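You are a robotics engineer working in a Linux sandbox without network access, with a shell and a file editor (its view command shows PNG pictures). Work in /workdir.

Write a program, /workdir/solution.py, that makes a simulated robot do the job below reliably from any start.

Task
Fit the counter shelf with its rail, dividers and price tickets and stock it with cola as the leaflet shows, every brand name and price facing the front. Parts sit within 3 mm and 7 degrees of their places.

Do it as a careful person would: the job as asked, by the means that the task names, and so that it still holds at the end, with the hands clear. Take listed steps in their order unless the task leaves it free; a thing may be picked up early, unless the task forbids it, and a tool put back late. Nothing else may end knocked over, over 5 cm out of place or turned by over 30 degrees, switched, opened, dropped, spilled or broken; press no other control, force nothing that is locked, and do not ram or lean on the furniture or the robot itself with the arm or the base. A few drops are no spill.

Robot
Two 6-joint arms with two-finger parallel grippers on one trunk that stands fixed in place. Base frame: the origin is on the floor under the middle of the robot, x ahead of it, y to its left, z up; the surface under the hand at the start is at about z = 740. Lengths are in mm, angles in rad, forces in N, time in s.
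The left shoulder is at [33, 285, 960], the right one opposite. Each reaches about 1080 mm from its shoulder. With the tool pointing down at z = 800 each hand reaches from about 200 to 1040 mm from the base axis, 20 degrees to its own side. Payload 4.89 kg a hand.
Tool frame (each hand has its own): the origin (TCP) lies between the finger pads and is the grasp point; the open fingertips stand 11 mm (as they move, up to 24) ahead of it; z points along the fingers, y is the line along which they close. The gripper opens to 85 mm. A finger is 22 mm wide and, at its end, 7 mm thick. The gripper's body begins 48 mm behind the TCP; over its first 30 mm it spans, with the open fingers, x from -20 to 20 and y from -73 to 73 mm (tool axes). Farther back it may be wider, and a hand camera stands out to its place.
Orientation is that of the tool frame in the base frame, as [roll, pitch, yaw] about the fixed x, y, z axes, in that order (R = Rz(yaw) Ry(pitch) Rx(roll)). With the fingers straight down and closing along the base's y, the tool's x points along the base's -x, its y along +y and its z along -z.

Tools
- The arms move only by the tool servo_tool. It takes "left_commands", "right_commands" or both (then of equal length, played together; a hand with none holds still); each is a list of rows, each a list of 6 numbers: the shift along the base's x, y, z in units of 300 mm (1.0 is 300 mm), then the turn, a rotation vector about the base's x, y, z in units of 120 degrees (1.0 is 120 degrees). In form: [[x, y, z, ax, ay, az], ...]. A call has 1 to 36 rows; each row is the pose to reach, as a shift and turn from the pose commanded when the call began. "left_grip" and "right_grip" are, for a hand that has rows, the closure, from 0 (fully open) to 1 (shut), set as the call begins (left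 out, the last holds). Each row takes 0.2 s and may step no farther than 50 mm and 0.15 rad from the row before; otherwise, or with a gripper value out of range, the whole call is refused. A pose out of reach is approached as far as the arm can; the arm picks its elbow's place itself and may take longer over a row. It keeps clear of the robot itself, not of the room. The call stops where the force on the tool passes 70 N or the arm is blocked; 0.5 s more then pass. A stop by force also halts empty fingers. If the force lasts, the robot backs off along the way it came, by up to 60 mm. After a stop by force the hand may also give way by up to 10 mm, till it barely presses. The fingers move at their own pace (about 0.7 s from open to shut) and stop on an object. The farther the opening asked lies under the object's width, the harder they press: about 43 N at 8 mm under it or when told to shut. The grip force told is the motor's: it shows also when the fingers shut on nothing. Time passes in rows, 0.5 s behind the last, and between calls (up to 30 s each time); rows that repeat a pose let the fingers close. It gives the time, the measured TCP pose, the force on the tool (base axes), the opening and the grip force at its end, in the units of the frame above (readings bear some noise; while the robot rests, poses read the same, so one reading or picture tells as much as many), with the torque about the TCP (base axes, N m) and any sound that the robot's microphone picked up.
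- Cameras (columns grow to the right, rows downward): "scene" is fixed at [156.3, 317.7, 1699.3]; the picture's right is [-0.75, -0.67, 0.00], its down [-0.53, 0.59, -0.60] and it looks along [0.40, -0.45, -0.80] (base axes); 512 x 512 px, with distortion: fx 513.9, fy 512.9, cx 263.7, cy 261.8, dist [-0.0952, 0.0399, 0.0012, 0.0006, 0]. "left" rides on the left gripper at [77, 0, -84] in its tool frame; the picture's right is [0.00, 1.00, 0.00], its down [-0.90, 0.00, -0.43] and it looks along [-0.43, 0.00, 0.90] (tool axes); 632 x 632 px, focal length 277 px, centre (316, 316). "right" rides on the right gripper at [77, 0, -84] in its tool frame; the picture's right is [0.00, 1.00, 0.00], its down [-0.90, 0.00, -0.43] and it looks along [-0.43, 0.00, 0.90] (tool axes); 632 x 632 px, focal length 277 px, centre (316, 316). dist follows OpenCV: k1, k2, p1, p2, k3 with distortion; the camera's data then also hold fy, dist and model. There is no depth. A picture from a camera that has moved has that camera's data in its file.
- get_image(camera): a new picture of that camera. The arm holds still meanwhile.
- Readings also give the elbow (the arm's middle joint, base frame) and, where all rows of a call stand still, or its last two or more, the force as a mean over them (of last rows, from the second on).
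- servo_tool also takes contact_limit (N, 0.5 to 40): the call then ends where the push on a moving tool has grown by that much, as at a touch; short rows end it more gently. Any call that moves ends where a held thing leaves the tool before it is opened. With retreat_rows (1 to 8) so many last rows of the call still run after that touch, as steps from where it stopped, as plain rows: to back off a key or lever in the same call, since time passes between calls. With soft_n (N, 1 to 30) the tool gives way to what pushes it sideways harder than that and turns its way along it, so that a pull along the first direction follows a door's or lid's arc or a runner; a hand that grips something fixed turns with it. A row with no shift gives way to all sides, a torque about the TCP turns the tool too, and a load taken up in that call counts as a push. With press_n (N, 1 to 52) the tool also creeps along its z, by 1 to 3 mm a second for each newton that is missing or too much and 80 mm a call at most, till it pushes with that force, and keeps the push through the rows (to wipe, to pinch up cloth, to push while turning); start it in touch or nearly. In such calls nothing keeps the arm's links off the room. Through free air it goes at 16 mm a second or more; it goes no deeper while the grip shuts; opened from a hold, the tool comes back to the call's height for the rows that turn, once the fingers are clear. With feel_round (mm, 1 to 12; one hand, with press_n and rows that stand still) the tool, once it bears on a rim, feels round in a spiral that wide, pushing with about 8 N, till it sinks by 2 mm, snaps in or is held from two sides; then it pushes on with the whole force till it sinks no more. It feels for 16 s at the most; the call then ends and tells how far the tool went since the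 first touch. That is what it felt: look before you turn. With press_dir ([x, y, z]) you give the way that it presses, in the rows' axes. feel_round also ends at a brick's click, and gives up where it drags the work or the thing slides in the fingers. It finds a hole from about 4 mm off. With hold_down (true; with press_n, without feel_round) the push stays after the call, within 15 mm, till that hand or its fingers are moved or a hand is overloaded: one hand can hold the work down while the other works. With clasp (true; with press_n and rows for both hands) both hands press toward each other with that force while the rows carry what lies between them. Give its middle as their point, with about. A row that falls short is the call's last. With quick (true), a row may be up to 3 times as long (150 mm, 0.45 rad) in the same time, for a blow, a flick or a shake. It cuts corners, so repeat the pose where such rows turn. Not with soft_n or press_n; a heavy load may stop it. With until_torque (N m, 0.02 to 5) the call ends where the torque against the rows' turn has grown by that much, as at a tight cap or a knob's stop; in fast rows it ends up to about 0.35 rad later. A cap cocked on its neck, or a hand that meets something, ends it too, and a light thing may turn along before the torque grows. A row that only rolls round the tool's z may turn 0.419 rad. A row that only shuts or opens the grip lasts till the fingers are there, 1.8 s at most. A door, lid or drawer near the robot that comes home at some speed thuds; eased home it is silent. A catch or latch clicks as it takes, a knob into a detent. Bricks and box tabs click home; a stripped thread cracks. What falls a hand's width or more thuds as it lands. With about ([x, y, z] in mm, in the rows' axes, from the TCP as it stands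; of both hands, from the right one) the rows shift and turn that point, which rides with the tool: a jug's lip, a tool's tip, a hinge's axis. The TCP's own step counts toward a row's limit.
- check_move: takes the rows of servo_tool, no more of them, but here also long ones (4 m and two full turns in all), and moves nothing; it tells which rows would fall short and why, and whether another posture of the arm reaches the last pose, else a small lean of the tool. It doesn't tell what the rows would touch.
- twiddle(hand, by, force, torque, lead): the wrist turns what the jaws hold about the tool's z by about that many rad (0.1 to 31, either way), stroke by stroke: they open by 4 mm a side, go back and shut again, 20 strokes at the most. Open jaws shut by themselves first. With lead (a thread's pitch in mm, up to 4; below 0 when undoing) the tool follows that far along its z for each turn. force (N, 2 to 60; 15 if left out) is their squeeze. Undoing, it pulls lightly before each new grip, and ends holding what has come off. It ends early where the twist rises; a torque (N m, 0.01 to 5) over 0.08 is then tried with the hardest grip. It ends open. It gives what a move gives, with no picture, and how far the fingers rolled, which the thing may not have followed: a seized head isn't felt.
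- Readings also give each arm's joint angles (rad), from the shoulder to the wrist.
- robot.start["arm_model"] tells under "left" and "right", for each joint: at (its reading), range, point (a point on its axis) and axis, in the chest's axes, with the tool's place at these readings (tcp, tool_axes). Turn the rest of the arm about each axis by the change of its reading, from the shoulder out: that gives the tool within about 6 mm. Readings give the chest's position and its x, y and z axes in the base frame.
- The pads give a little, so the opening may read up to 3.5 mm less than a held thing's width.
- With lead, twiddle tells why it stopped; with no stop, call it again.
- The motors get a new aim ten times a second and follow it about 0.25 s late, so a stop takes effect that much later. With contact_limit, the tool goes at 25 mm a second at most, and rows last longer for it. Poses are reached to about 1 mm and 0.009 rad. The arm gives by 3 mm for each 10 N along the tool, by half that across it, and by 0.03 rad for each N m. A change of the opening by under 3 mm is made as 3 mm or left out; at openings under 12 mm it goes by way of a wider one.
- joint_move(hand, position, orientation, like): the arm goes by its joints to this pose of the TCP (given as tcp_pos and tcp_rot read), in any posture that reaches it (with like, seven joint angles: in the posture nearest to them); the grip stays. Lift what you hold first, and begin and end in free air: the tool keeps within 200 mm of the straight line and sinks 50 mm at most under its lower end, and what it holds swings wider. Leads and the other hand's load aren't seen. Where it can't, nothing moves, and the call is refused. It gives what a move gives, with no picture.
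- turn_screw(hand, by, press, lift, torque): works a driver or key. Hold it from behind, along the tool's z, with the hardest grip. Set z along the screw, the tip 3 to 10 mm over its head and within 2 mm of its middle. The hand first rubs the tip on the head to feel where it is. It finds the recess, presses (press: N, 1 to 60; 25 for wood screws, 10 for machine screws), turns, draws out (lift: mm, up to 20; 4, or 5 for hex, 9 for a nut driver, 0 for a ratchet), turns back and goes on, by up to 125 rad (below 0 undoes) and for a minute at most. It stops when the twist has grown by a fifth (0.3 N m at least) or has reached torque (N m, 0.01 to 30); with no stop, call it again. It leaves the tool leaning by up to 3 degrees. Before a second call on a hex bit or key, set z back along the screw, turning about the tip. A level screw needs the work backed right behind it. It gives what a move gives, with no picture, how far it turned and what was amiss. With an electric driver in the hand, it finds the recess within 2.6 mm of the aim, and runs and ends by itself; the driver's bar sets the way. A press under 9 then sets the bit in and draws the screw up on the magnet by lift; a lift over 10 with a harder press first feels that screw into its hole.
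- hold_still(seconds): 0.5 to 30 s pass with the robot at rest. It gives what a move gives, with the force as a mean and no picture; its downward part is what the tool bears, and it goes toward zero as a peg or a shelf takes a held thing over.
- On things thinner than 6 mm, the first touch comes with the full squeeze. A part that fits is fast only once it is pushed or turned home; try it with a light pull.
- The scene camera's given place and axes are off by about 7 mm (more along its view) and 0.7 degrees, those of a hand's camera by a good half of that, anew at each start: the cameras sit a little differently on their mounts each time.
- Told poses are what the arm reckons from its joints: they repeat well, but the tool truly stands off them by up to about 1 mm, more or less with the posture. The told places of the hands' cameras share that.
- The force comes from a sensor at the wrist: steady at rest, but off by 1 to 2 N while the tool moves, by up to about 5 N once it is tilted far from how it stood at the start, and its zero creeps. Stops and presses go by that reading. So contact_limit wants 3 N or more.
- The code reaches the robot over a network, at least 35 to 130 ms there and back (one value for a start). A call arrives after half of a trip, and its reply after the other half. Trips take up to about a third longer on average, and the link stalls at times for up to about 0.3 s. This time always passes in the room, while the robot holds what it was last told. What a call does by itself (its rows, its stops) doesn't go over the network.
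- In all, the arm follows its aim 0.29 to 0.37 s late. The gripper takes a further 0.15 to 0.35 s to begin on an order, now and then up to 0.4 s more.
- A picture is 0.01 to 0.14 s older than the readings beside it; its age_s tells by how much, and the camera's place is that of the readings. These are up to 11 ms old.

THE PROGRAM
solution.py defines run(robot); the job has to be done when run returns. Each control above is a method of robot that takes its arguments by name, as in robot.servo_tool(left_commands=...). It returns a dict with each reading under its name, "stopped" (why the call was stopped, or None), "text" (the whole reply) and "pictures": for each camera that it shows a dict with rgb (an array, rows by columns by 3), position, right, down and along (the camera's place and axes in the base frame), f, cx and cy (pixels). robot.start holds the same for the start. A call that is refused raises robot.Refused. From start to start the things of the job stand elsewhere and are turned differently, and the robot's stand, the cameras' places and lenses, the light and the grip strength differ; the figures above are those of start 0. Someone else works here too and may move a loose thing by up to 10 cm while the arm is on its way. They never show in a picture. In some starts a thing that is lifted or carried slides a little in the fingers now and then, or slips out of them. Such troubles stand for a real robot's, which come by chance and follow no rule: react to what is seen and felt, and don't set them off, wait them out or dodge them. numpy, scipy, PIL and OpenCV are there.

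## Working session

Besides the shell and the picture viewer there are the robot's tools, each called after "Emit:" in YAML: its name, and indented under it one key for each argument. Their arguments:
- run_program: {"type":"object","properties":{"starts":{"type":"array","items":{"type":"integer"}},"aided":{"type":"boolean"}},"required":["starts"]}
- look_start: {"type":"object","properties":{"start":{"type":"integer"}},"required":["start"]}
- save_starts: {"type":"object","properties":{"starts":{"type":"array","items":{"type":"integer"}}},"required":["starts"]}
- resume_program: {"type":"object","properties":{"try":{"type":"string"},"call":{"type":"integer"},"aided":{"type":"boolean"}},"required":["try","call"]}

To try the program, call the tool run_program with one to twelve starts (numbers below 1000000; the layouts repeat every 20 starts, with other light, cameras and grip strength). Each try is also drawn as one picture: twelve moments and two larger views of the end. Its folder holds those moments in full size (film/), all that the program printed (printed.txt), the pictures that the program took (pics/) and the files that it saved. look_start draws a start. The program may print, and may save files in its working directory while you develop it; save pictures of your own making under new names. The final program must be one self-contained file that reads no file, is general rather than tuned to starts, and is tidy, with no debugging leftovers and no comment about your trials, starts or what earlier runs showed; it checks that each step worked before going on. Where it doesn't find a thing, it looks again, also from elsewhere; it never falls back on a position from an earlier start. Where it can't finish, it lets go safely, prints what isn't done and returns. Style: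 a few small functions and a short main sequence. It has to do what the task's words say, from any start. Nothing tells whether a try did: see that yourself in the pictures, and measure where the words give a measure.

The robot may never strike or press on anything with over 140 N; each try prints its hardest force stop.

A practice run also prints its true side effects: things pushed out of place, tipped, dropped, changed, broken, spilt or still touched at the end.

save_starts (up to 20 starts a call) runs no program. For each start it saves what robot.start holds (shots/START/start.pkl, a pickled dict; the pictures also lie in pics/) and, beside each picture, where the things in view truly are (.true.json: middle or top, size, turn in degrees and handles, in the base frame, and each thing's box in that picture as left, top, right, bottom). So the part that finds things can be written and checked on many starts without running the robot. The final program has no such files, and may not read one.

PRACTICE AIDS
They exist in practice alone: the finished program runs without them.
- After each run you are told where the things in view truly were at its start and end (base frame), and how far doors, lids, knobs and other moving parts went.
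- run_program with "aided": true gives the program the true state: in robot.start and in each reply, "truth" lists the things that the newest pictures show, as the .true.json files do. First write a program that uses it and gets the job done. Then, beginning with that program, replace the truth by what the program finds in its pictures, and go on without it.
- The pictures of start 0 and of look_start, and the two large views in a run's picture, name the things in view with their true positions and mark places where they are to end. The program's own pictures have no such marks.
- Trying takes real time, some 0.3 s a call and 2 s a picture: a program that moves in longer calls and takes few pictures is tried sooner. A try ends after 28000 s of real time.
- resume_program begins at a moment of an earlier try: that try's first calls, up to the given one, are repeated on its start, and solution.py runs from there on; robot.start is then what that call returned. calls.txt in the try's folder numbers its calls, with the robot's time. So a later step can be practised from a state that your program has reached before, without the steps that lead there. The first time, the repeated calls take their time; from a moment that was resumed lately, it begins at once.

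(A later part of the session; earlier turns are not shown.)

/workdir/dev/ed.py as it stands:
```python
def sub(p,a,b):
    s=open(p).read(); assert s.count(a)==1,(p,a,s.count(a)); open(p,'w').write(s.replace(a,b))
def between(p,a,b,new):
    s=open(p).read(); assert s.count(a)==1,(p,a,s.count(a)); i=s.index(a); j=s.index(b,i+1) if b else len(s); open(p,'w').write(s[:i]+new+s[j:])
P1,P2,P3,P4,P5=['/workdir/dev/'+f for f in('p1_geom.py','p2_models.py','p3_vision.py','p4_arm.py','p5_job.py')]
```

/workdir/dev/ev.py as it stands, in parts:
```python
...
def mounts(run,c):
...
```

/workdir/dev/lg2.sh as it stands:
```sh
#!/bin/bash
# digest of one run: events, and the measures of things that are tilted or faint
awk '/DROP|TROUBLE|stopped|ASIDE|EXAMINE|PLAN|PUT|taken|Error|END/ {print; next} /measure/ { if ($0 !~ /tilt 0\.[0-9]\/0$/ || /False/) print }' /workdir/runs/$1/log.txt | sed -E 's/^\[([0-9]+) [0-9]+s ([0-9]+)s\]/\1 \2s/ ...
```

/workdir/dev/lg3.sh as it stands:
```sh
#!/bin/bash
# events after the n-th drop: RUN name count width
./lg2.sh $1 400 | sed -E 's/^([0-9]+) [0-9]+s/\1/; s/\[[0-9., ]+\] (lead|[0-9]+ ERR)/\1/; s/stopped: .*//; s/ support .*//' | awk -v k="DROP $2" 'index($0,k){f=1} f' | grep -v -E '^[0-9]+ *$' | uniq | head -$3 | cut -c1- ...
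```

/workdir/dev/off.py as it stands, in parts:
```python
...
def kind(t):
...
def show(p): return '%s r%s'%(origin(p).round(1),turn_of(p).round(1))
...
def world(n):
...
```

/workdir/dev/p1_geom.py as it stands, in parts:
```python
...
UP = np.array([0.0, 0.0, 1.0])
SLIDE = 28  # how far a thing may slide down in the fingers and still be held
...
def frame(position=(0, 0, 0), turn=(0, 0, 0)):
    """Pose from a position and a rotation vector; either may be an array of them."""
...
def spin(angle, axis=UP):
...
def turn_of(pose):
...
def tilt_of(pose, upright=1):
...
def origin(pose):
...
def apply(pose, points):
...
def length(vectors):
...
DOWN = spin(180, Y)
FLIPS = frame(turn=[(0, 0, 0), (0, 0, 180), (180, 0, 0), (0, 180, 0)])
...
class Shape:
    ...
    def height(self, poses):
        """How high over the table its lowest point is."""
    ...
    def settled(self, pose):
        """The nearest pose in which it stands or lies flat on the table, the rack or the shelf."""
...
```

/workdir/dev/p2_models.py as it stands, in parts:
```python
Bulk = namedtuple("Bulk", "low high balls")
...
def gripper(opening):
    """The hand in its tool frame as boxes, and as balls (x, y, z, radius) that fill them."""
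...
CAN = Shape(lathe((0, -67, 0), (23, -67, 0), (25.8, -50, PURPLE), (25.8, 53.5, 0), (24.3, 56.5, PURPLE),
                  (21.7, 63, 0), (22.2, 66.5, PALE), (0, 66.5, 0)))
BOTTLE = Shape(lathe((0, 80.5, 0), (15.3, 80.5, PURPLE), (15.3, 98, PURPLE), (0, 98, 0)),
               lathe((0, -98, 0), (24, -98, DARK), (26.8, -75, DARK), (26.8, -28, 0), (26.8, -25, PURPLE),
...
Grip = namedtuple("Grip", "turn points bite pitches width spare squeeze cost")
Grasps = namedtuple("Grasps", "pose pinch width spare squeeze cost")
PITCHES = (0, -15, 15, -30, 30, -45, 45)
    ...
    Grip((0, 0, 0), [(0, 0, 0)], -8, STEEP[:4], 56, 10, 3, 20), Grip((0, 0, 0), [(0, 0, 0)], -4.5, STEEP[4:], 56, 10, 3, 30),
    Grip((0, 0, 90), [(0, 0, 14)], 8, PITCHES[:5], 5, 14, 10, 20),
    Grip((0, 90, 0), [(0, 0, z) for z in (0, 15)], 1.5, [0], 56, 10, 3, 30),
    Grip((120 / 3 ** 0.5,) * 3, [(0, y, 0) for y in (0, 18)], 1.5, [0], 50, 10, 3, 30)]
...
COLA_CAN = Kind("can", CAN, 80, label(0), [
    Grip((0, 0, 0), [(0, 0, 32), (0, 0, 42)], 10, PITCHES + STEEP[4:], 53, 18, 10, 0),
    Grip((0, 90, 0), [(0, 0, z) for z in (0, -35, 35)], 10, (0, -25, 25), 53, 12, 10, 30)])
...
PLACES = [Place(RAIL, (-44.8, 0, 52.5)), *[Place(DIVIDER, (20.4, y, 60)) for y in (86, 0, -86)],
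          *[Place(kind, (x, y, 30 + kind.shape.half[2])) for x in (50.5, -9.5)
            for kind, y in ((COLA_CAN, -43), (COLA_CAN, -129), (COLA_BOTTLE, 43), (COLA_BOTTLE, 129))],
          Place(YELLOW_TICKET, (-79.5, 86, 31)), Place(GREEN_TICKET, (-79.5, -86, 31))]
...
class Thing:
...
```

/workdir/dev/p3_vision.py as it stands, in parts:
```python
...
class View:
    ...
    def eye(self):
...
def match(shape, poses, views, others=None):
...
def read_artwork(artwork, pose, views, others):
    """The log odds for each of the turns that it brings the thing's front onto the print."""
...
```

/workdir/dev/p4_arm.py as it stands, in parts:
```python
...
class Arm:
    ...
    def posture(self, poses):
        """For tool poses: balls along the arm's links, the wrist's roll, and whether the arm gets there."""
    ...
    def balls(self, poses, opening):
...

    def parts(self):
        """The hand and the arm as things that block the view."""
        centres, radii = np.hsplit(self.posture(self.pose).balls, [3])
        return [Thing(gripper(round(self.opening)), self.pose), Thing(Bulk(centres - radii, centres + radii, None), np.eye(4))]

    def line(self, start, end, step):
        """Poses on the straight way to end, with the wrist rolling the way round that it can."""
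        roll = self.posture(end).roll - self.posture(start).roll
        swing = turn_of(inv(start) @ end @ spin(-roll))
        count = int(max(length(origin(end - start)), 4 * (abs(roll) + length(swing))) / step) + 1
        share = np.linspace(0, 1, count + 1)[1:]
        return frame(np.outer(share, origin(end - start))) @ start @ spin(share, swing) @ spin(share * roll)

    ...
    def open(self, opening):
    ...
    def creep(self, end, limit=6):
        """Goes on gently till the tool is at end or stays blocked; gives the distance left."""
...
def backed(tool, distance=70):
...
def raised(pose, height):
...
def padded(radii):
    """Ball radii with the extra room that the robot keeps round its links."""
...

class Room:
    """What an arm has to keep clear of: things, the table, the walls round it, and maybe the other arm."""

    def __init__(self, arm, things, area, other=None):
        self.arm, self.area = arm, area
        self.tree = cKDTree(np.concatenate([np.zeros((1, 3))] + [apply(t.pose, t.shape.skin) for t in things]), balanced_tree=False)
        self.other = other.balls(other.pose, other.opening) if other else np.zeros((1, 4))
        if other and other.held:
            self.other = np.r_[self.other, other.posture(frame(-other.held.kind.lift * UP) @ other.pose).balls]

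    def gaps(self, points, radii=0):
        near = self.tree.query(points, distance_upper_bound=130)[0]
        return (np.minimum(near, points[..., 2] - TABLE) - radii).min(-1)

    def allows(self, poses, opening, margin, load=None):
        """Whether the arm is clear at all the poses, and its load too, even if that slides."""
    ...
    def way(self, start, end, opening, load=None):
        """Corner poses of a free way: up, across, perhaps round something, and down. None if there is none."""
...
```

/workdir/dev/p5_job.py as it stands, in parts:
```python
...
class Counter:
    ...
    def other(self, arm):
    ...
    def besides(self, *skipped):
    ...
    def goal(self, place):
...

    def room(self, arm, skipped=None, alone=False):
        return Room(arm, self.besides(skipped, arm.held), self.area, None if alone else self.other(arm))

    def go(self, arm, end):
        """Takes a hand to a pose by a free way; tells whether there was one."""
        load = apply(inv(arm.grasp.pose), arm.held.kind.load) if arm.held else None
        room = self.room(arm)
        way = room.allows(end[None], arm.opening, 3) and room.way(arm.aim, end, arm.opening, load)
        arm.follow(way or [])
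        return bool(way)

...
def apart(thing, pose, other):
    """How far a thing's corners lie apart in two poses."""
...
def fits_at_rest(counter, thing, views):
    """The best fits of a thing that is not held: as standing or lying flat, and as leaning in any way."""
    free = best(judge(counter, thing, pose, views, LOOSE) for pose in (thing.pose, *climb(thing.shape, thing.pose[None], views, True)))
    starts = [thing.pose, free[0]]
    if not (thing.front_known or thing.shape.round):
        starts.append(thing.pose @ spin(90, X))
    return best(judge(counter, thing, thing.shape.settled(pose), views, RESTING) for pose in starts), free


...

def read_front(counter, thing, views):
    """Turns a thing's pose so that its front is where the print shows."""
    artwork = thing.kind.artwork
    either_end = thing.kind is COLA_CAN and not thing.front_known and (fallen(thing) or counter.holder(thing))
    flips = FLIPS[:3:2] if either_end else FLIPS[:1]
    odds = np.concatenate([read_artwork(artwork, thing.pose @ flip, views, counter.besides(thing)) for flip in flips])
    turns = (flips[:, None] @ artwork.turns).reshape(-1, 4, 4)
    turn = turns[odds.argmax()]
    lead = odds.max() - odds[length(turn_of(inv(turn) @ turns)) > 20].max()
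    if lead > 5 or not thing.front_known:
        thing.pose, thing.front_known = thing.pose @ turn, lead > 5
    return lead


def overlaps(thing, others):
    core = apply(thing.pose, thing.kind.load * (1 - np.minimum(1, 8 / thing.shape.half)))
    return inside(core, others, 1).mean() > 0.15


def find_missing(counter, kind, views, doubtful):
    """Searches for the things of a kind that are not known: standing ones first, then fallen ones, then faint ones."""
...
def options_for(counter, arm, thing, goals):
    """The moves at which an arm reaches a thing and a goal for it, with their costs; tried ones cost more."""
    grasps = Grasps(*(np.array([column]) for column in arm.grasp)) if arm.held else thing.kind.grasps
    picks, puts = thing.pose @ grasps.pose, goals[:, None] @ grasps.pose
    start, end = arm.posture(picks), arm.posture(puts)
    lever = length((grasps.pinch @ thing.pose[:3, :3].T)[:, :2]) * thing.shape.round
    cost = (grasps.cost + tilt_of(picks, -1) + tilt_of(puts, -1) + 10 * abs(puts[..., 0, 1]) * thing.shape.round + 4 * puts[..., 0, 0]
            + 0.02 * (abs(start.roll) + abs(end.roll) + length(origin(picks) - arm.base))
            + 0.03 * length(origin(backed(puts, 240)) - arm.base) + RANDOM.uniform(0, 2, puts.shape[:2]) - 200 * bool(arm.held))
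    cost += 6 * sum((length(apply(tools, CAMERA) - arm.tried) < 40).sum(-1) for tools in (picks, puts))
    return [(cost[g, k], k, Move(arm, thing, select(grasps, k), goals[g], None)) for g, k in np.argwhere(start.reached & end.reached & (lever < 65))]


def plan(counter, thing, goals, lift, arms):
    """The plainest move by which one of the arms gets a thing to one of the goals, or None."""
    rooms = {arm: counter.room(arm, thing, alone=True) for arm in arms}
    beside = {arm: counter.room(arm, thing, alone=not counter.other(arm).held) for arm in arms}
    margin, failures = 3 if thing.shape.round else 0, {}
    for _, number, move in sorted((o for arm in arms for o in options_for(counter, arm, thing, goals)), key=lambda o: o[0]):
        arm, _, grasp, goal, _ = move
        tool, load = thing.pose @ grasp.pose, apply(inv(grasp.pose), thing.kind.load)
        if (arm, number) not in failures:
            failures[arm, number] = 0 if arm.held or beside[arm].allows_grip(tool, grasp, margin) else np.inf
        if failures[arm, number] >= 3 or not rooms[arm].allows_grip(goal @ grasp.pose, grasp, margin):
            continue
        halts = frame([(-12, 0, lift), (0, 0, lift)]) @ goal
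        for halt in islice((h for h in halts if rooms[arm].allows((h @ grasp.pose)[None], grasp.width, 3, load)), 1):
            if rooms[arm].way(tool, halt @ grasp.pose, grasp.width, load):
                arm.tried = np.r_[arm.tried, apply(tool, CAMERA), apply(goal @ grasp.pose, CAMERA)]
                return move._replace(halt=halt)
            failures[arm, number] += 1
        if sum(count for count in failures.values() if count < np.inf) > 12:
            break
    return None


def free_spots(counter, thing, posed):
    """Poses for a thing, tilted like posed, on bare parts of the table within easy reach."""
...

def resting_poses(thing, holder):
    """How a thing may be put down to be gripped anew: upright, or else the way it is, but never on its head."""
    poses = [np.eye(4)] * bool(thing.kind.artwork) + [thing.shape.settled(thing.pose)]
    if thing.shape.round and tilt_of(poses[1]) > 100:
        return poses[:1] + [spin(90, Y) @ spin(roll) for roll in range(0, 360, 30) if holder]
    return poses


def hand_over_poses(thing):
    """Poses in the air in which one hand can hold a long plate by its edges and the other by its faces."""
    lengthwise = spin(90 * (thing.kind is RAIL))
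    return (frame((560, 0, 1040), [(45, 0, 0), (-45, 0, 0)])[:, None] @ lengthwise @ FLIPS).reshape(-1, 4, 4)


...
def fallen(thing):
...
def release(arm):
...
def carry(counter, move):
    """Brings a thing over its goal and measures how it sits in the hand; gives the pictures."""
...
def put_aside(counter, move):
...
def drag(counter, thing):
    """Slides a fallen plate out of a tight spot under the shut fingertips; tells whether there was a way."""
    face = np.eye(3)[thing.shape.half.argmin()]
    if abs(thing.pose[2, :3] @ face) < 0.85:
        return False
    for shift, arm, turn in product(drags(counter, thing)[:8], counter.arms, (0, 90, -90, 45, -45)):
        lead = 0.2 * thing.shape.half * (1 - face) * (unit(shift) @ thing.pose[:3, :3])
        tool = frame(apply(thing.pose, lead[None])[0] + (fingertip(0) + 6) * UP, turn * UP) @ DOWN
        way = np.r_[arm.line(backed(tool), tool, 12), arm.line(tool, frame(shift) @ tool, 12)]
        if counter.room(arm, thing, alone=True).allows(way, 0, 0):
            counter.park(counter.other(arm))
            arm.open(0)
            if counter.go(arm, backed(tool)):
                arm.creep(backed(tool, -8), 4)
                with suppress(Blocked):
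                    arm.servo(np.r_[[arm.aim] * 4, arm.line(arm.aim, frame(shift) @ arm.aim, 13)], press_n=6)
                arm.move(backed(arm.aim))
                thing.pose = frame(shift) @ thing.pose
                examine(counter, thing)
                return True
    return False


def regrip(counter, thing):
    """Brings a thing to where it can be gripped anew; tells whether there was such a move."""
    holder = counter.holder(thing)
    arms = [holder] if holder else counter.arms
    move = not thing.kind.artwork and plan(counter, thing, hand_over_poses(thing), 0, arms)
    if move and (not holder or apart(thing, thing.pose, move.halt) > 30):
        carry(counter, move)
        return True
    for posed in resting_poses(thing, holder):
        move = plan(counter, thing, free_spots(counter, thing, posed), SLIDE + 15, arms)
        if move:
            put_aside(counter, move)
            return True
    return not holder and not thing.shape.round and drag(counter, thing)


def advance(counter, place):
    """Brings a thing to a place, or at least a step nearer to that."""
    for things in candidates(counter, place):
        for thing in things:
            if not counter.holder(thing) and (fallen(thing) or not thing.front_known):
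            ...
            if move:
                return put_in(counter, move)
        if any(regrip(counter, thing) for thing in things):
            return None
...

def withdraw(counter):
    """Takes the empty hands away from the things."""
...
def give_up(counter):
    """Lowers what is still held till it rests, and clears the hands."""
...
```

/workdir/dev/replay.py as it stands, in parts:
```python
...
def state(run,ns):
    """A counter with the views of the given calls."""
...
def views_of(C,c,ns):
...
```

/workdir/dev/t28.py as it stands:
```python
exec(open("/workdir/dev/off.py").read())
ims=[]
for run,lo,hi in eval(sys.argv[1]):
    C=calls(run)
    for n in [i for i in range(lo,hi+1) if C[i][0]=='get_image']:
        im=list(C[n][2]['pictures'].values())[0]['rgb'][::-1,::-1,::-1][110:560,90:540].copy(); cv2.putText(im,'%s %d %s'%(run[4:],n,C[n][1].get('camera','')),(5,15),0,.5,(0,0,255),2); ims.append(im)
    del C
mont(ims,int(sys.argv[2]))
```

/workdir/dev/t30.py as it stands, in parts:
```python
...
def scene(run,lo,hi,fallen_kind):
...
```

```bash
cd /workdir/dev && cat > t48.py <<'EOF'
exec(open("/workdir/dev/ev.py").read())
import copy
ENDS=np.r_[FLIPS[:1], frame(np.outer([0,4,8,12],UP))@FLIPS[2]]
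def ends(th,V,others):
    return np.array([read_artwork(th.kind.artwork,th.pose@f,V,others).max() for f in ENDS]).round(0)
def seen(run,lo,hi):
    C,c=state(run,None); mounts(run,c); ns=[i for i,x in enumerate(C) if x[0]=='get_image']
    first=[next(i for i in ns if C[i][1]['camera']==h) for h in('left','right')]
    return c,[v for v in views_of(C,c,first+[i for i in ns if lo<=i<=hi]) if v.n>=lo]
if __name__=='__main__':
  for run in sys.argv[1:]:
    L=open(f'/workdir/runs/{run}/log.txt').read().split('\n')
    C,c=state(run,None); mounts(run,c); ns=[i for i,x in enumerate(C) if x[0]=='get_image']
    want=[]
    for l in L:
        m=re.match(r'\[(\d+) .*measure can (0\.\d+) \[(.*?)\] r\[(.*?)\].* lead (\d+) (\d+) ERR(.*)',l)
        if m: want.append((int(m[1]),m[2],frame(list(map(float,m[3].split())),list(map(float,m[4].split()))),int(m[5]),int(m[6]),m[7]))
    want=want[:16]
    need=sorted({i for n,_,_,_,k,_ in want for i in [j for j in ns if j<=n][-k:]}|{next(i for i in ns if C[i][1]['camera']==h) for h in('left','right')})
    V={v.n:v for v in views_of(C,c,need)}
    for n,s,p,lead,k,e in want:
        th=Thing(CAN,p,COLA_CAN); vs=[V[i] for i in [j for j in ns if j<=n][-k:]]
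        o=ends(th,vs,[]); print(run,n,s,'lead',lead,k,o,'flip gain',o[1:].max()-o[0],e if 'tilt 0.' not in e or '/180' in e else '')
EOF
python t48.py 021_start40 021_start39 > /tmp/a.txt & python t48.py 020_start21 020_start23 020_start25 020_start26 020_start29 020_start30 020_start31 020_start32 > /tmp/b.txt; wait; cat /tmp/a.txt; awk '{for(i=1;i<=NF;i++) if($i=="gain") print $(i+1), $0}' /tmp/b.txt | sort -n -r | head -12
```

```text
021_start40 43 0.72 lead 46 14 [34.  4.  1.  1. -0.] flip gain -30.0 
021_start40 43 0.70 lead 80 14 [78.  2. -5. -3. -2.] flip gain -76.0 
021_start40 43 0.66 lead 13 14 [12.  1.  3.  2.  2.] flip gain -9.0 
021_start40 43 0.63 lead 21 14 [23. -3. -2.  2.  2.] flip gain -21.0 
021_start40 99 0.68 lead 47 14 [36.  4.  2.  2. -0.] flip gain -32.0 
021_start40 99 0.69 lead 79 14 [76.  2. -5. -4. -3.] flip gain -74.0 
021_start40 99 0.64 lead 11 14 [10.  1.  0.  0. -0.] flip gain -9.0 
021_start40 99 0.70 lead 23 14 [23. -3. -2.  1.  2.] flip gain -21.0 
021_start40 191 0.68 lead 49 14 [38.  5.  3.  2. -0.] flip gain -33.0 
021_start40 191 0.70 lead 77 14 [74.  1. -6. -4. -3.] flip gain -73.0 
021_start40 191 0.66 lead 13 14 [12.  1.  2.  2.  2.] flip gain -10.0 
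021_start40 191 0.65 lead 22 14 [22. -3. -2.  1.  2.] flip gain -20.0 
021_start40 275 0.67 lead 62 14 [59.  2. -5. -7. -6.] flip gain -57.0 
021_start40 275 0.65 lead 11 14 [ 9.  1.  1.  0. -0.] flip gain -8.0 
021_start40 275 0.66 lead 23 14 [25. -3. -2.  1.  2.] flip gain -23.0 
021_start40 275 0.47 lead 5 14 [ -7. -14.  -2.  32.  65.] flip gain 72.0  [-11.3   1.8  -1.2] yaw -87.2 tilt 90.0/90
021_start39 45 0.62 lead 30 14 [27.  6.  9.  6.  2.] flip gain -18.0 
021_start39 45 0.61 lead 74 14 [70. -5. -6. -5. -4.] flip gain -74.0 
021_start39 45 0.57 lead 23 14 [17. -3. -3. -1. -1.] flip gain -18.0 
021_start39 45 0.52 lead 11 14 [ 5.  0. -0. -0.  1.] flip gain -4.0 
021_start39 100 0.66 lead 31 14 [28.  7. 10.  8.  3.] flip gain -18.0 
021_start39 100 0.64 lead 76 14 [74. -5. -6. -5. -3.] flip gain -77.0 
021_start39 100 0.57 lead 25 14 [19. -3. -4. -1. -1.] flip gain -20.0 
021_start39 100 0.50 lead 4 14 [ 4. -1. -0.  0.  0.] flip gain -4.0 
021_start39 188 0.66 lead 32 14 [29.  6. 10.  8.  3.] flip gain -19.0 
021_start39 188 0.59 lead 72 14 [69. -5. -6. -5. -3.] flip gain -72.0 
021_start39 188 0.56 lead 24 14 [18. -3. -3. -1. -1.] flip gain -19.0 
021_start39 188 0.54 lead 4 14 [ 3. -1. -0.  0.  1.] flip gain -2.0 
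021_start39 278 0.66 lead 28 14 [27.  7. 11.  9.  3.] flip gain -16.0 
021_start39 278 0.54 lead 5 14 [5. 0. 0. 0. 0.] flip gain -5.0 
021_start39 278 0.58 lead 2 14 [6. 4. 3. 2. 2.] flip gain -2.0  [ 0.3 -0.1 -0.2] yaw -89.5 tilt 90.0/90
021_start39 278 0.63 lead 54 14 [62.  0. -2. -4. -5.] flip gain -62.0  [ 0.7 -0.2 -0.2] yaw -89.4 tilt 90.0/90
5.0 020_start26 470 0.60 lead 0 14 [-8. -7. -7. -4. -3.] flip gain 5.0 
4.0 020_start31 471 0.63 lead 1 14 [-9. -9. -7. -6. -5.] flip gain 4.0 
4.0 020_start30 470 0.62 lead 0 14 [-8. -8. -6. -5. -4.] flip gain 4.0 
2.0 020_start32 129 0.66 lead 12 14 [-2. -1. -0. -2. -3.] flip gain 2.0 
1.0 020_start32 242 0.63 lead 12 14 [-1. -0. -1. -2. -3.] flip gain 1.0 
0.0 020_start32 43 0.63 lead 13 14 [-1. -1. -1. -2. -3.] flip gain 0.0 
-1.0 020_start29 43 0.66 lead 12 14 [ 3. -0.  0.  1.  2.] flip gain -1.0 
-5.0 020_start29 193 0.61 lead 6 2 [ 7. -2. -0.  2.  1.] flip gain -5.0 
-5.0 020_start23 214 0.53 lead 8 2 [10. -1.  1.  5.  3.] flip gain -5.0 
-6.0 020_start32 294 0.62 lead 9 2 [10. -2. -1.  4.  2.] flip gain -6.0 
-6.0 020_start30 319 0.64 lead 6 2 [ 8. -1. -1.  1.  2.] flip gain -6.0 
-6.0 020_start29 217 0.60 lead 10 2 [10. -2.  1.  4.  2.] flip gain -6.0 
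```

```bash
cd /workdir/dev && python - <<'EOF'
from ed import *
sub(P5,'''    starts = [thing.pose, free[0]]
    if not (thing.front_known or thing.shape.round):
        starts.append(thing.pose @ spin(90, X))
''','''    starts = [thing.pose, free[0]]
    if not thing.front_known and (fallen(thing) or not thing.shape.round):
        starts.append(thing.pose @ (CAN_ENDS[-1] if thing.shape.round else spin(90, X)))
''')
between(P5,'def read_front','def overlaps','''def read_front(counter, thing, views):
    """Turns a thing's pose so that its front is where the print shows; a can is turned over only on good grounds."""
    artwork, ends = thing.kind.artwork, CAN_ENDS if thing.kind is COLA_CAN else CAN_ENDS[:1]
    odds = np.concatenate([read_artwork(artwork, thing.pose @ end, views, counter.besides(thing)) - 8 * (end[2, 2] < 0) for end in ends])
    turns = (ends[:, None] @ artwork.turns).reshape(-1, 4, 4)
    turn = turns[odds.argmax()]
    lead = odds.max() - odds[length(turn_of(inv(turn) @ turns)) > 20].max()
    if lead > 5 or not thing.front_known:
        thing.pose, thing.front_known = thing.pose @ turn, lead > 5
    return lead


''')
sub(P2,'''BOTTLE = Shape(''','''CAN_ENDS = np.r_[FLIPS[:1], frame(np.outer([0, 4, 8, 12], UP)) @ FLIPS[2]]  # turned over, its outline fits a little shifted
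BOTTLE = Shape(''')
EOF
cat > t49.py <<'EOF'
exec(open("/workdir/dev/t30.py").read().split("if __name__")[0])
def why(room,poses,opening,margin=3):
    arm=room.arm; b=arm.balls(poses,opening); ce,ra=b[...,:3],b[...,3]
    to_other=(cdist(ce.reshape(-1,3),room.other[:,:3])-padded(room.other[:,3])).min(1).reshape(ra.shape)-padded(ra)
    return 'reached',arm.posture(poses).reached.astype(int),'other',to_other.min(-1).round(),'things',room.gaps(ce,ra*1.05).round()
def load_case(run,lo,hi,k):
    c,V,odd=scene(run,lo,hi,k); print(run,[(o['name'],o['centre'],o['tilt']) for o in odd])
    for kk in {kind(o) for o in odd}: find_missing(c,KD[kk],V,[])
    ths=[t for t in c.things if t.kind is KD[k] and min(length(origin(t.pose)-o['centre']) for o in odd)<20]
    return c,V,ths
if __name__=='__main__':
  for run,lo,hi,k in eval(sys.argv[1]):
    c,V,ths=load_case(run,lo,hi,k)
    for th in ths:
        pl=[p for p in PLACES if p.kind is th.kind][0]; th.front_known=True
        for _ in range(2):
            m=plan(c,th,c.goal(pl)@th.kind.symmetries,th.kind.lift,c.arms)
            if m:
                a=m.arm; end=backed(th.pose@m.grasp.pose); room=c.room(a); o=m.grasp.width+m.grasp.spare
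                print(show(end),why(room,end[None],o),room.way(a.aim,end,o) is not None, c.room(a,alone=True).way(a.aim,end,o) is not None)
                print(why(room,a.line(end,raised(end,1020),30),o)); print(why(room,a.line(a.aim,raised(end,1020),60),o))
EOF
python t49.py "[('021_start39',231,278,'can'),('021_start42',694,737,'yellow')]" 2>&1 | cut -c1-420
```

```text
[276 7s]   leaflet [785.8 -54.6 740. ] r[0.  0.  8.7] 0.69
021_start39 [('slim cola can', [340.0, -331.0, 766.0], 90), ('slim cola can', [538.0, -245.0, 766.0], 90)]
[276 15s]   measure can False [ 318.2 -357.3  807. ] r[  0.    0.  -11.9] [0.14, 0.14, 0.14, 0.14]  14 ERR [-21.8 -26.3  41. ] yaw -61.9 tilt 0.0/90
[276 16s]   measure can False [ 526.6 -280.1  807. ] r[ 0.   0.  87.3] [0.14, 0.13, 0.14, 0.14]  14 ERR [-11.4 -35.1  41. ] yaw -165.7 tilt 0.0/90
[276 17s]   measure can False [ 337.4 -332.7  807. ] r[  -0.    -0.  -137.6] [0.14, 0.14, 0.14, 0.12]  14 ERR [-2.6 -1.7 41. ] yaw 172.4 tilt 0.0/90
[276 27s]   measure can 0.64 [ 538.6 -245.1  765.8] r[  44.4  114.4 -122.3] [0.66, 0.65, 0.64, 0.64, 0.37] lead 55 14 ERR [ 0.6 -0.1 -0.2] yaw -89.4 tilt 90.0/90
[276 29s]   measure can 0.60 [ 340.2 -331.1  765.8] r[ 67.6 -59.5   2.6] [0.59, 0.61, 0.6, 0.59, 0.17] lead 5 14 ERR [ 0.2 -0.1 -0.2] yaw -89.7 tilt 90.0/90
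[276 30s] PLAN can [ 538.6 -245.1  765.8] r[  44.4  114.4 -122.3] None
[276 31s] PLAN can [ 538.6 -245.1  765.8] r[  44.4  114.4 -122.3] None
[276 33s] PLAN can [ 340.2 -331.1  765.8] r[ 67.6 -59.5   2.6] ('left', 'tilts 32 59', 53.0, '[627.5   7.  837. ] r[0. 0. 0.]')
[ 282.2 -376.5  833.4] r[-66.7 131.6   1.6] ('reached', array([1]), 'other', array([-70.]), 'things', array([42.])) False True
('reached', array([1, 1, 1, 1, 1, 1, 1]), 'other', array([-58., -53., -47., -37., -36., -28., -21.]), 'things', array([ 61.,  80.,  89., 104., 122., 141., 141.]))
('reached', array([1, 1, 1, 1, 1, 1, 1, 1, 1, 1, 1, 1, 1, 1, 1, 1, 1, 1]), 'other', array([316., 329., 347., 366., 379., 340., 301., 262., 223., 184., 145., 107.,  69.,  36.,   8., -16., -27., -21.]), 'things', array([141., 141., 141., 141., 141., 141., 141., 141., 141., 141., 141., 141., 141., 141., 141., 141., 141., 141.]))
[276 35s] PLAN can [ 340.2 -331.1  765.8] r[ 67.6 -59.5   2.6] ('left', 'tilts 32 59', 53.0, '[627.5   7.  837. ] r[0. 0. 0.]')
[ 282.2 -376.5  833.4] r[-153.1  -77.7  -49.9] ('reached', array([1]), 'other', array([-70.]), 'things', array([42.])) False True
('reached', array([1, 1, 1, 1, 1, 1, 1]), 'other', array([-58., -53., -47., -37., -36., -28., -21.]), 'things', array([ 61.,  80.,  89., 104., 122., 141., 141.]))
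('reached', array([1, 1, 1, 1, 1, 1, 1, 1, 1, 1, 1, 1, 1, 1, 1]), 'other', array([318., 336., 359., 379., 340., 293., 246., 199., 153., 107.,  62.,  24.,  -8., -26., -21.]), 'things', array([141., 141., 141., 141., 141., 141., 141., 141., 141., 141., 141., 141., 141., 141., 141.]))
[735 42s]   leaflet [ 950.5 -155.6  740. ] r[ 0.   0.  -1.1] 0.56
021_start42 [('shelf divider', [559.0, 26.0, 756.0], 112), ('yellow price ticket', [499.0, -316.0, 742.0], 90)]
[735 48s]   measure yellow ticket 0.66 [ 498.1 -316.   742.5] r[ 113.4   25.2 -113.4] [0.73, 0.75, 0.66, 0.65, 0.35] lead 271 14 ERR [-0.9 -0.   0.5] yaw 155.0 tilt 90.0/90
[735 59s]   measure divider 0.77 [558.5  26.2 756.5] r[84.3 87.9 54.1] [0.75, 0.77, 0.24, 0.22]  14 ERR [-0.5  0.2  0.5] yaw -0.4 tilt 114.1/112
[735 62s] PLAN yellow ticket [ 498.1 -316.   742.5] r[ 113.4   25.2 -113.4] ('left', 'tilts 45 45', 56.0, '[597.5 -14.  771. ] r[0. 0. 0.]')
[ 435.7 -345.2  811.4] r[-29.5 132.3  12.2] ('reached', array([1]), 'other', array([-25.]), 'things', array([35.])) False True
('reached', array([1, 1, 1, 1, 1, 1, 1]), 'other', array([-17.,  -3.,  11.,  22.,  30.,  39.,  32.]), 'things', array([ 36.,  40.,  48.,  62.,  84., 110., 141.]))
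('reached', array([1, 1, 1, 1, 1, 1, 1, 1, 1, 1, 1, 1, 1, 1, 1]), 'other', array([320., 336., 354., 366., 357., 315., 274., 231., 179., 133.,  95.,  67.,  52.,  40.,  32.]), 'things', array([141., 141., 141., 141., 141., 141., 141., 141., 141., 141., 141., 141., 141., 141., 141.]))
[735 66s] PLAN yellow ticket [ 498.1 -316.   742.5] r[ 113.4   25.2 -113.4] ('left', 'tilts 44 45', 56.0, '[597.5 -14.  771. ] r[0. 0. 0.]')
[ 435.7 -345.2  811.4] r[-29.5 132.3  12.2] ('reached', array([1]), 'other', array([-25.]), 'things', array([35.])) False True
('reached', array([1, 1, 1, 1, 1, 1, 1]), 'other', array([-17.,  -3.,  11.,  22.,  30.,  39.,  32.]), 'things', array([ 36.,  40.,  48.,  62.,  84., 110., 141.]))
('reached', array([1, 1, 1, 1, 1, 1, 1, 1, 1, 1, 1, 1, 1, 1, 1]), 'other', array([320., 336., 354., 366., 357., 315., 274., 231., 179., 133.,  95.,  67.,  52.,  40.,  32.]), 'things', array([141., 141., 141., 141., 141., 141., 141., 141., 141., 141., 141., 141., 141., 141., 141.]))
```

```bash
cd /workdir/dev && cat > t50.py <<'EOF'
exec(open("/workdir/dev/off.py").read())
print('shelf y',sorted(round(world(n).shelf.pose[1,3]) for n in range(20)),'x',sorted(round(world(n).shelf.pose[0,3]) for n in range(20)))
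c=world(2); L,R=c.arms
ends=[frame([282.2,-376.5,833.4],[-66.7,131.6,1.6]),frame([435.7,-345.2,811.4],[-29.5,132.3,12.2]),frame([450,-450,850])@DOWN,frame([600,-400,850])@DOWN,frame([350,-330,850])@DOWN]
for p in [(470,450,1130),(470,550,1130),(470,550,1250),(400,560,1300),(330,580,1250),(250,600,1200),(300,650,1200),(200,700,1150),(550,560,1280)]:
    for yaw in (0,):
        q=frame((p[0],-p[1],p[2]),(0,0,yaw))@DOWN; o=R.balls(q,85); out=[]
        for e in ends:
            b=L.balls(L.line(e,raised(e,1020),20),66); ce,ra=b[...,:3],b[...,3]
            out.append(((cdist(ce.reshape(-1,3),o[:,:3])-padded(o[:,3])).min(1).reshape(ra.shape)-padded(ra)).min().round())
        print(p,yaw,R.posture(q).reached,out,'max |y|',(abs(o[:,1])+o[:,3]).max().round(),'max z',(o[:,2]+o[:,3]).max().round(),'min x',(o[:,0]-o[:,3]).min().round())
EOF
python t50.py
```

```text
shelf y [-150, -100, -100, -100, -100, -50, -50, -50, 0, 0, 0, 0, 0, 0, 0, 0, 50, 50, 50, 50] x [527, 527, 577, 577, 577, 577, 577, 627, 627, 627, 677, 677, 677, 677, 677, 677, 677, 727, 727, 727]
(470, 450, 1130) 0 True [np.float64(-62.0), np.float64(-21.0), np.float64(-85.0), np.float64(5.0), np.float64(1.0)] max |y| 588.0 max z 1457.0 min x -103.0
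(470, 550, 1130) 0 True [np.float64(-84.0), np.float64(-47.0), np.float64(-40.0), np.float64(71.0), np.float64(26.0)] max |y| 654.0 max z 1462.0 min x -76.0
(470, 550, 1250) 0 True [np.float64(-88.0), np.float64(-47.0), np.float64(-31.0), np.float64(74.0), np.float64(26.0)] max |y| 654.0 max z 1546.0 min x -62.0
(400, 560, 1300) 0 True [np.float64(-90.0), np.float64(-61.0), np.float64(10.0), np.float64(149.0), np.float64(11.0)] max |y| 642.0 max z 1596.0 min x -88.0
(330, 580, 1250) 0 True [np.float64(-90.0), np.float64(-74.0), np.float64(55.0), np.float64(152.0), np.float64(-7.0)] max |y| 654.0 max z 1546.0 min x -109.0
(250, 600, 1200) 0 True [np.float64(-92.0), np.float64(-78.0), np.float64(62.0), np.float64(93.0), np.float64(-10.0)] max |y| 674.0 max z 1496.0 min x -74.0
(300, 650, 1200) 0 True [np.float64(-103.0), np.float64(-75.0), np.float64(96.0), np.float64(150.0), np.float64(-13.0)] max |y| 724.0 max z 1496.0 min x -75.0
(200, 700, 1150) 0 True [np.float64(-112.0), np.float64(-88.0), np.float64(68.0), np.float64(138.0), np.float64(-45.0)] max |y| 774.0 max z 1446.0 min x -13.0
(550, 560, 1280) 0 True [np.float64(-108.0), np.float64(-37.0), np.float64(40.0), np.float64(42.0), np.float64(22.0)] max |y| 677.0 max z 1576.0 min x 13.0
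```

View /workdir/runs/021_start42/film.png

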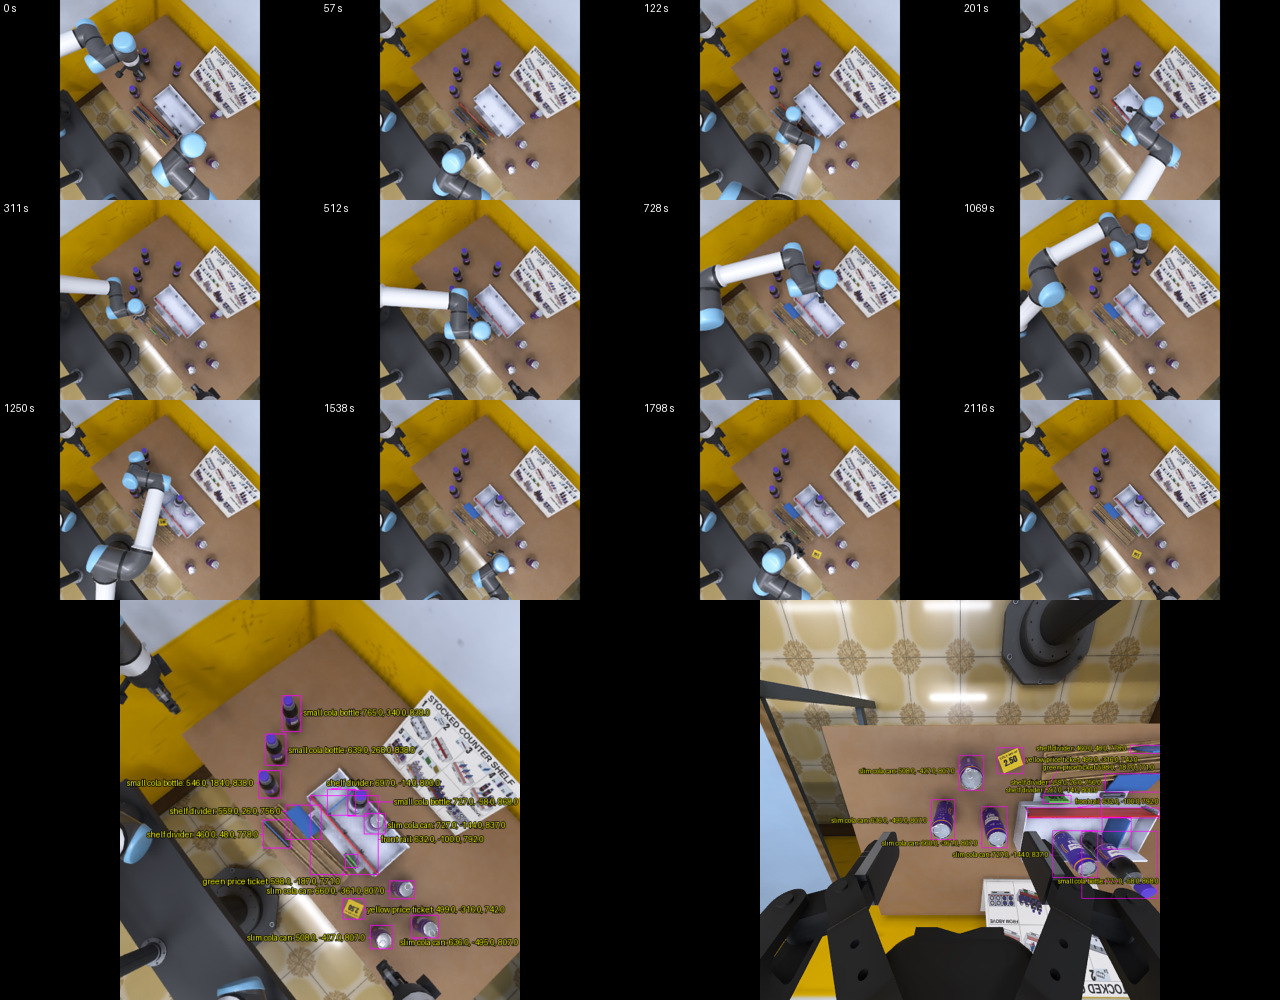

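```bash
cd /workdir/dev && python - <<'EOF'
from ed import *
between(P4,'    def parts(self):','    def line(self','''    def bulk(self):
        """Balls that fill the arm as it stands; a loaded one needs room to go down as well."""
        lowered = frame(-self.held.kind.lift * UP) @ self.pose if self.held else self.pose
        return np.r_[self.balls(self.pose, self.opening), self.posture(lowered).balls]

    def parts(self):
        """The hand and the arm as things that block the view."""
        centres, radii = np.hsplit(self.posture(self.pose).balls, [3])
        return [Thing(gripper(round(self.opening)), self.pose), Thing(Bulk(centres - radii, centres + radii, None), np.eye(4))]

''')
between(P4,'class Room:','    def gaps(','''class Room:
    """What an arm has to keep clear of: things, the table, the walls round it, and the other arm's balls."""

    def __init__(self, arm, things, area, other):
        self.arm, self.area, self.other = arm, area, other
        self.tree = cKDTree(np.concatenate([np.zeros((1, 3))] + [apply(t.pose, t.shape.skin) for t in things]), balanced_tree=False)

''')
between(P5,'    def room(self','    def go(self','''    def room(self, arm, skipped=None, parked=False):
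        """What is in an arm's way now, or once the other arm is parked."""
        other = self.other(arm)
        return Room(arm, self.besides(skipped, arm.held), self.area, other.balls(other.rest, 85) if parked else other.bulk())

''')
sub(P5,'''    grasps = Grasps(*(np.array([column]) for column in arm.grasp)) if arm.held else thing.kind.grasps
''','''    held = arm.held is thing
    grasps = Grasps(*(np.array([column]) for column in arm.grasp)) if held else thing.kind.grasps
''')
sub(P5,'- 200 * bool(arm.held))','- 200 * held)')
sub(P5,'''    rooms = {arm: counter.room(arm, thing, alone=True) for arm in arms}
    beside = {arm: counter.room(arm, thing, alone=not counter.other(arm).held) for arm in arms}
''','''    rooms = {arm: counter.room(arm, thing, parked=True) for arm in arms}
    beside = {arm: counter.room(arm, thing, parked=counter.other(arm).held is not thing) for arm in arms}
''')
sub(P5,'0 if arm.held or beside','0 if arm.held is thing or beside')
sub(P5,'counter.room(arm, thing, alone=True).allows(way, 0, 0)','counter.room(arm, thing, parked=True).allows(way, 0, 0)')
between(P5,'def resting_poses','def hand_over_poses','''def resting_poses(thing):
    """How a thing may be put down to be gripped anew: upright, the way it is, or, if that is upside down, lying."""
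    now = thing.shape.settled(thing.pose)
    if not thing.kind.artwork:
        return [now]
    if tilt_of(now) < 100:
        return [np.eye(4), now]
    lying = list(spin(90, Y) @ spin(np.arange(0, 360, 30 if thing.shape.round else 180)))
    return [np.eye(4)] + lying + [now] * (not thing.shape.round)


def plan_aside(counter, thing, place, arms):
    """A move onto the table, if possible to a pose from which the thing can go on to its place; or None."""
    placed, moves = Thing(thing.shape, counter.goal(place), thing.kind), []
    for posed in resting_poses(thing):
        spots = free_spots(counter, thing, posed)
        while len(spots) and (move := plan(counter, thing, spots, SLIDE + 15, arms)):
            if plan(counter, placed, move.goal @ thing.kind.symmetries, SLIDE + 15, counter.arms):
                return move
            moves.append(move)
            spots = spots[(length(turn_of(inv(move.goal) @ spots)) > 40) | (length(origin(spots - move.goal)) > 150)]
    return moves[0] if moves else None


''')
between(P5,'def regrip','def advance','''def regrip(counter, thing, place):
    """Brings a thing to where it can be gripped anew; tells whether there was such a move."""
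    holder = counter.holder(thing)
    arms = [holder] if holder else counter.arms
    move = not thing.kind.artwork and plan(counter, thing, hand_over_poses(thing), 0, arms)
    if move and (not holder or apart(thing, thing.pose, move.halt) > 30):
        carry(counter, move)
    elif move := plan_aside(counter, thing, place, arms):
        put_aside(counter, move)
    return bool(move) or not holder and not thing.shape.round and drag(counter, thing)


''')
sub(P5,'any(regrip(counter, thing) for','any(regrip(counter, thing, place) for')
sub(P2,'''    Grip((0, 0, 90), [(0, 0, 14)], 8, PITCHES[:5], 5, 14, 10, 20),
''','''    Grip((0, 0, 90), [(0, 0, 14)], 8, PITCHES[:5], 5, 14, 10, 20), Grip((0, 0, 90), [(0, 12, 10)], 8, PITCHES[5:], 5, 14, 10, 30),
''')
EOF
python --version; grep -n "give_up" -A12 p5_job.py | head -16; python t28.py "[('021_start47',100,111),('021_start53',612,632)]" 4
```

```text
Python 3.13.15
630:def give_up(counter):
631-    """Lowers what is still held till it rests, and clears the hands."""
632-    for arm in counter.arms:
633-        with suppress(Trouble):
634-            if arm.held and not (arm.held.kind.artwork and regrip(counter, arm.held) and not arm.held):
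635-                arm.creep(frame(-arm.held.shape.height(arm.held.pose) * UP) @ arm.aim)
636-                release(arm)
637-    with suppress(Trouble):
638-        withdraw(counter)
639-
640-
641-def next_place(counter, tries):
642-    """The first open place that is still worth a try and takes what the hands hold, or None."""
--
664:    give_up(counter)
665-    undone = [f"{place.kind.name} at {place.position[:2]}" for place in counter.open_places()]
```

View /workdir/pics/a.png

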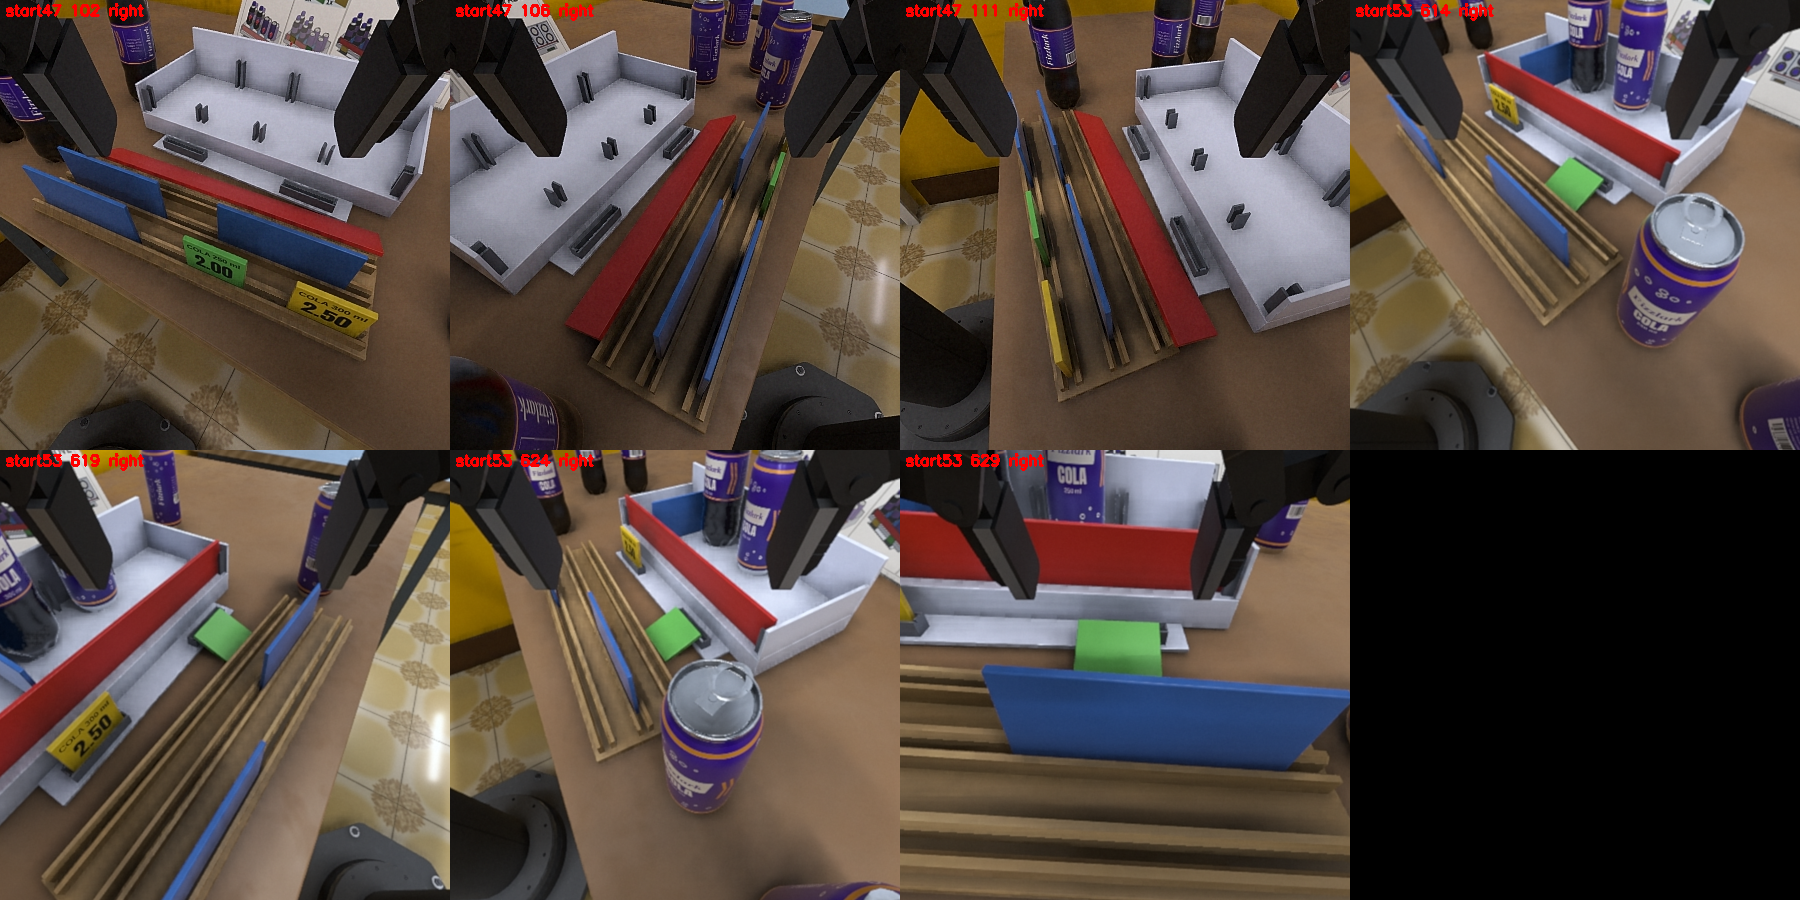

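```bash
cd /workdir/dev && python - <<'EOF'
from ed import *
between(P5,'def resting_poses','def plan_aside','''def resting_poses(thing):
    """How a thing may be put down to be gripped anew: upright, the way it is, or, if that is upside down, lying."""
    now = [thing.shape.settled(thing.pose), thing.pose]
    if not thing.kind.artwork:
        return now
    if tilt_of(now[0]) < 100:
        return [np.eye(4)] + now
    lying = spin(90, Y) @ spin(np.arange(0, 360, 30 if thing.shape.round else 180))
    return [np.eye(4), *lying] + now * (not thing.shape.round)


''')
between(P5,'def give_up','def next_place','''def give_up(counter):
    """Puts what is still held on the table, or at least lowers it till it rests, and clears the hands."""
    for arm in counter.arms:
        with suppress(Trouble):
            if arm.held and (move := plan(counter, arm.held, free_spots(counter, arm.held, arm.held.pose), SLIDE + 15, [arm])):
                put_aside(counter, move)
        with suppress(Trouble):
            if arm.held:
                arm.creep(frame(-arm.held.shape.height(arm.held.pose) * UP) @ arm.aim)
                release(arm)
    with suppress(Trouble):
        withdraw(counter)


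''')
EOF
./lg3.sh 021_start37 bottle 14 170
cat > t51.py <<'EOF'
exec(open("/workdir/dev/t49.py").read().split("if __name__")[0])
_plan=plan
for run,lo,hi,k in eval(sys.argv[1]):
    c,V,ths=load_case(run,lo,hi,k); _l=_log; _log=lambda *a:None
    for th in ths:
        pl=[p for p in PLACES if p.kind is th.kind][0]; th.front_known=True
        for step in range(4):
            t=time.time(); m=plan(c,th,c.goal(pl)@th.kind.symmetries,th.kind.lift,c.arms); what='direct'
            if not m: m=plan_aside(c,th,pl,c.arms); what='aside'
            print('  ',what,show(th.pose),m and (m.arm.name,tilt_of(th.pose@m.grasp.pose,-1).round(),m.grasp.width,show(m.goal),'way',c.room(m.arm).way(m.arm.rest,backed(th.pose@m.grasp.pose),m.grasp.width+m.grasp.spare) is not None),'%.0fs'%(time.time()-t))
            if not m or what=='direct': break
            th.pose=m.goal
    _log=_l
EOF
python t51.py "[('021_start39',231,278,'can'),('021_start42',694,737,'yellow')]" 2>&1 | cut -c1-250 > /tmp/a.txt & python t51.py "[('021_start44',613,657,'green'),('021_start53',567,624,'green')]" 2>&1 | cut -c1-250 >/tmp/b.txt; wait; grep -v measure /tmp/a.txt /tmp/b.txt
```

```text
310 DROP bottle [902.6 161.6 871.9] r[0.1 0.1 165.8]
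312 TROUBLE the bottle slipped out
359 measure bottle 0.47 [917.8 27.5 767.1] r[62.3 -80.3 82 ] lead 45 14 ERR [-0.2 -0.5 0.1] yaw 89.5 tilt 90.0/91
359 EXAMINE bottle
370 measure bottle 0.41 [917.9 27.6 767 ] r[62.1 -80.4 81.9] lead 24 3 ERR [-0.1 -0.4 0 ] yaw 89.4 tilt 90.0/91
370 PLAN bottle [917.9 27.6 767 ] r[62.1 -80.4 81.9] None
370 PLAN bottle [917.9 27.6 767 ] r[62.1 -80.4 81.9] ('left', 'tilts 15 15', 53.0, '[866.7 305.4 767 ] r[-118.3 15.2 -117.9]')
378 taken [917.9 26.3 767 ] r[62.3 -80.3 82.1] 0.31 52.3 ERR [-0.1 -1.7 0 ] yaw 89.6 tilt 90.0/91
386 measure bottle 0.27 [854.6 306 808.8] r[-118.3 14.7 -117.8] lead 0 2 ERR [0.6 0 -1.2] yaw 89.7 tilt 90.0/91
397 measure bottle 0.40 [865.5 306 767 ] r[-116.7 18.1 -116.2] lead 24 2 ERR [-0.5 -0 0 ] yaw 89.3 tilt 90.0/91
397 ASIDE bottle
397 EXAMINE bottle
410 measure bottle 0.48 [865.9 306.2 767 ] r[-116.7 18.1 -116.2] lead 3 3 ERR [-0.1 0.2 0 ] yaw 89.4 tilt 90.0/91
410 PLAN bottle [865.9 306.2 767 ] r[-116.7 18.1 -116.2] None
/tmp/a.txt:Traceback (most recent call last):
/tmp/a.txt:  File "/workdir/dev/t51.py", line 1, in <module>
/tmp/a.txt:    exec(open("/workdir/dev/t49.py").read().split("if __name__")[0])
/tmp/a.txt:    ~~~~^^^^^^^^^^^^^^^^^^^^^^^^^^^^^^^^^^^^^^^^^^^^^^^^^^^^^^^^^^^^
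/tmp/a.txt:  File "<string>", line 1
/tmp/a.txt:    exec(open("/workdir/dev/t30.py").read().split("
/tmp/a.txt:                                                  ^
/tmp/a.txt:SyntaxError: unterminated string literal (detected at line 1)
/tmp/b.txt:Traceback (most recent call last):
/tmp/b.txt:  File "/workdir/dev/t51.py", line 1, in <module>
/tmp/b.txt:    exec(open("/workdir/dev/t49.py").read().split("if __name__")[0])
/tmp/b.txt:    ~~~~^^^^^^^^^^^^^^^^^^^^^^^^^^^^^^^^^^^^^^^^^^^^^^^^^^^^^^^^^^^^
/tmp/b.txt:  File "<string>", line 1
/tmp/b.txt:    exec(open("/workdir/dev/t30.py").read().split("
/tmp/b.txt:                                                  ^
/tmp/b.txt:SyntaxError: unterminated string literal (detected at line 1)
```

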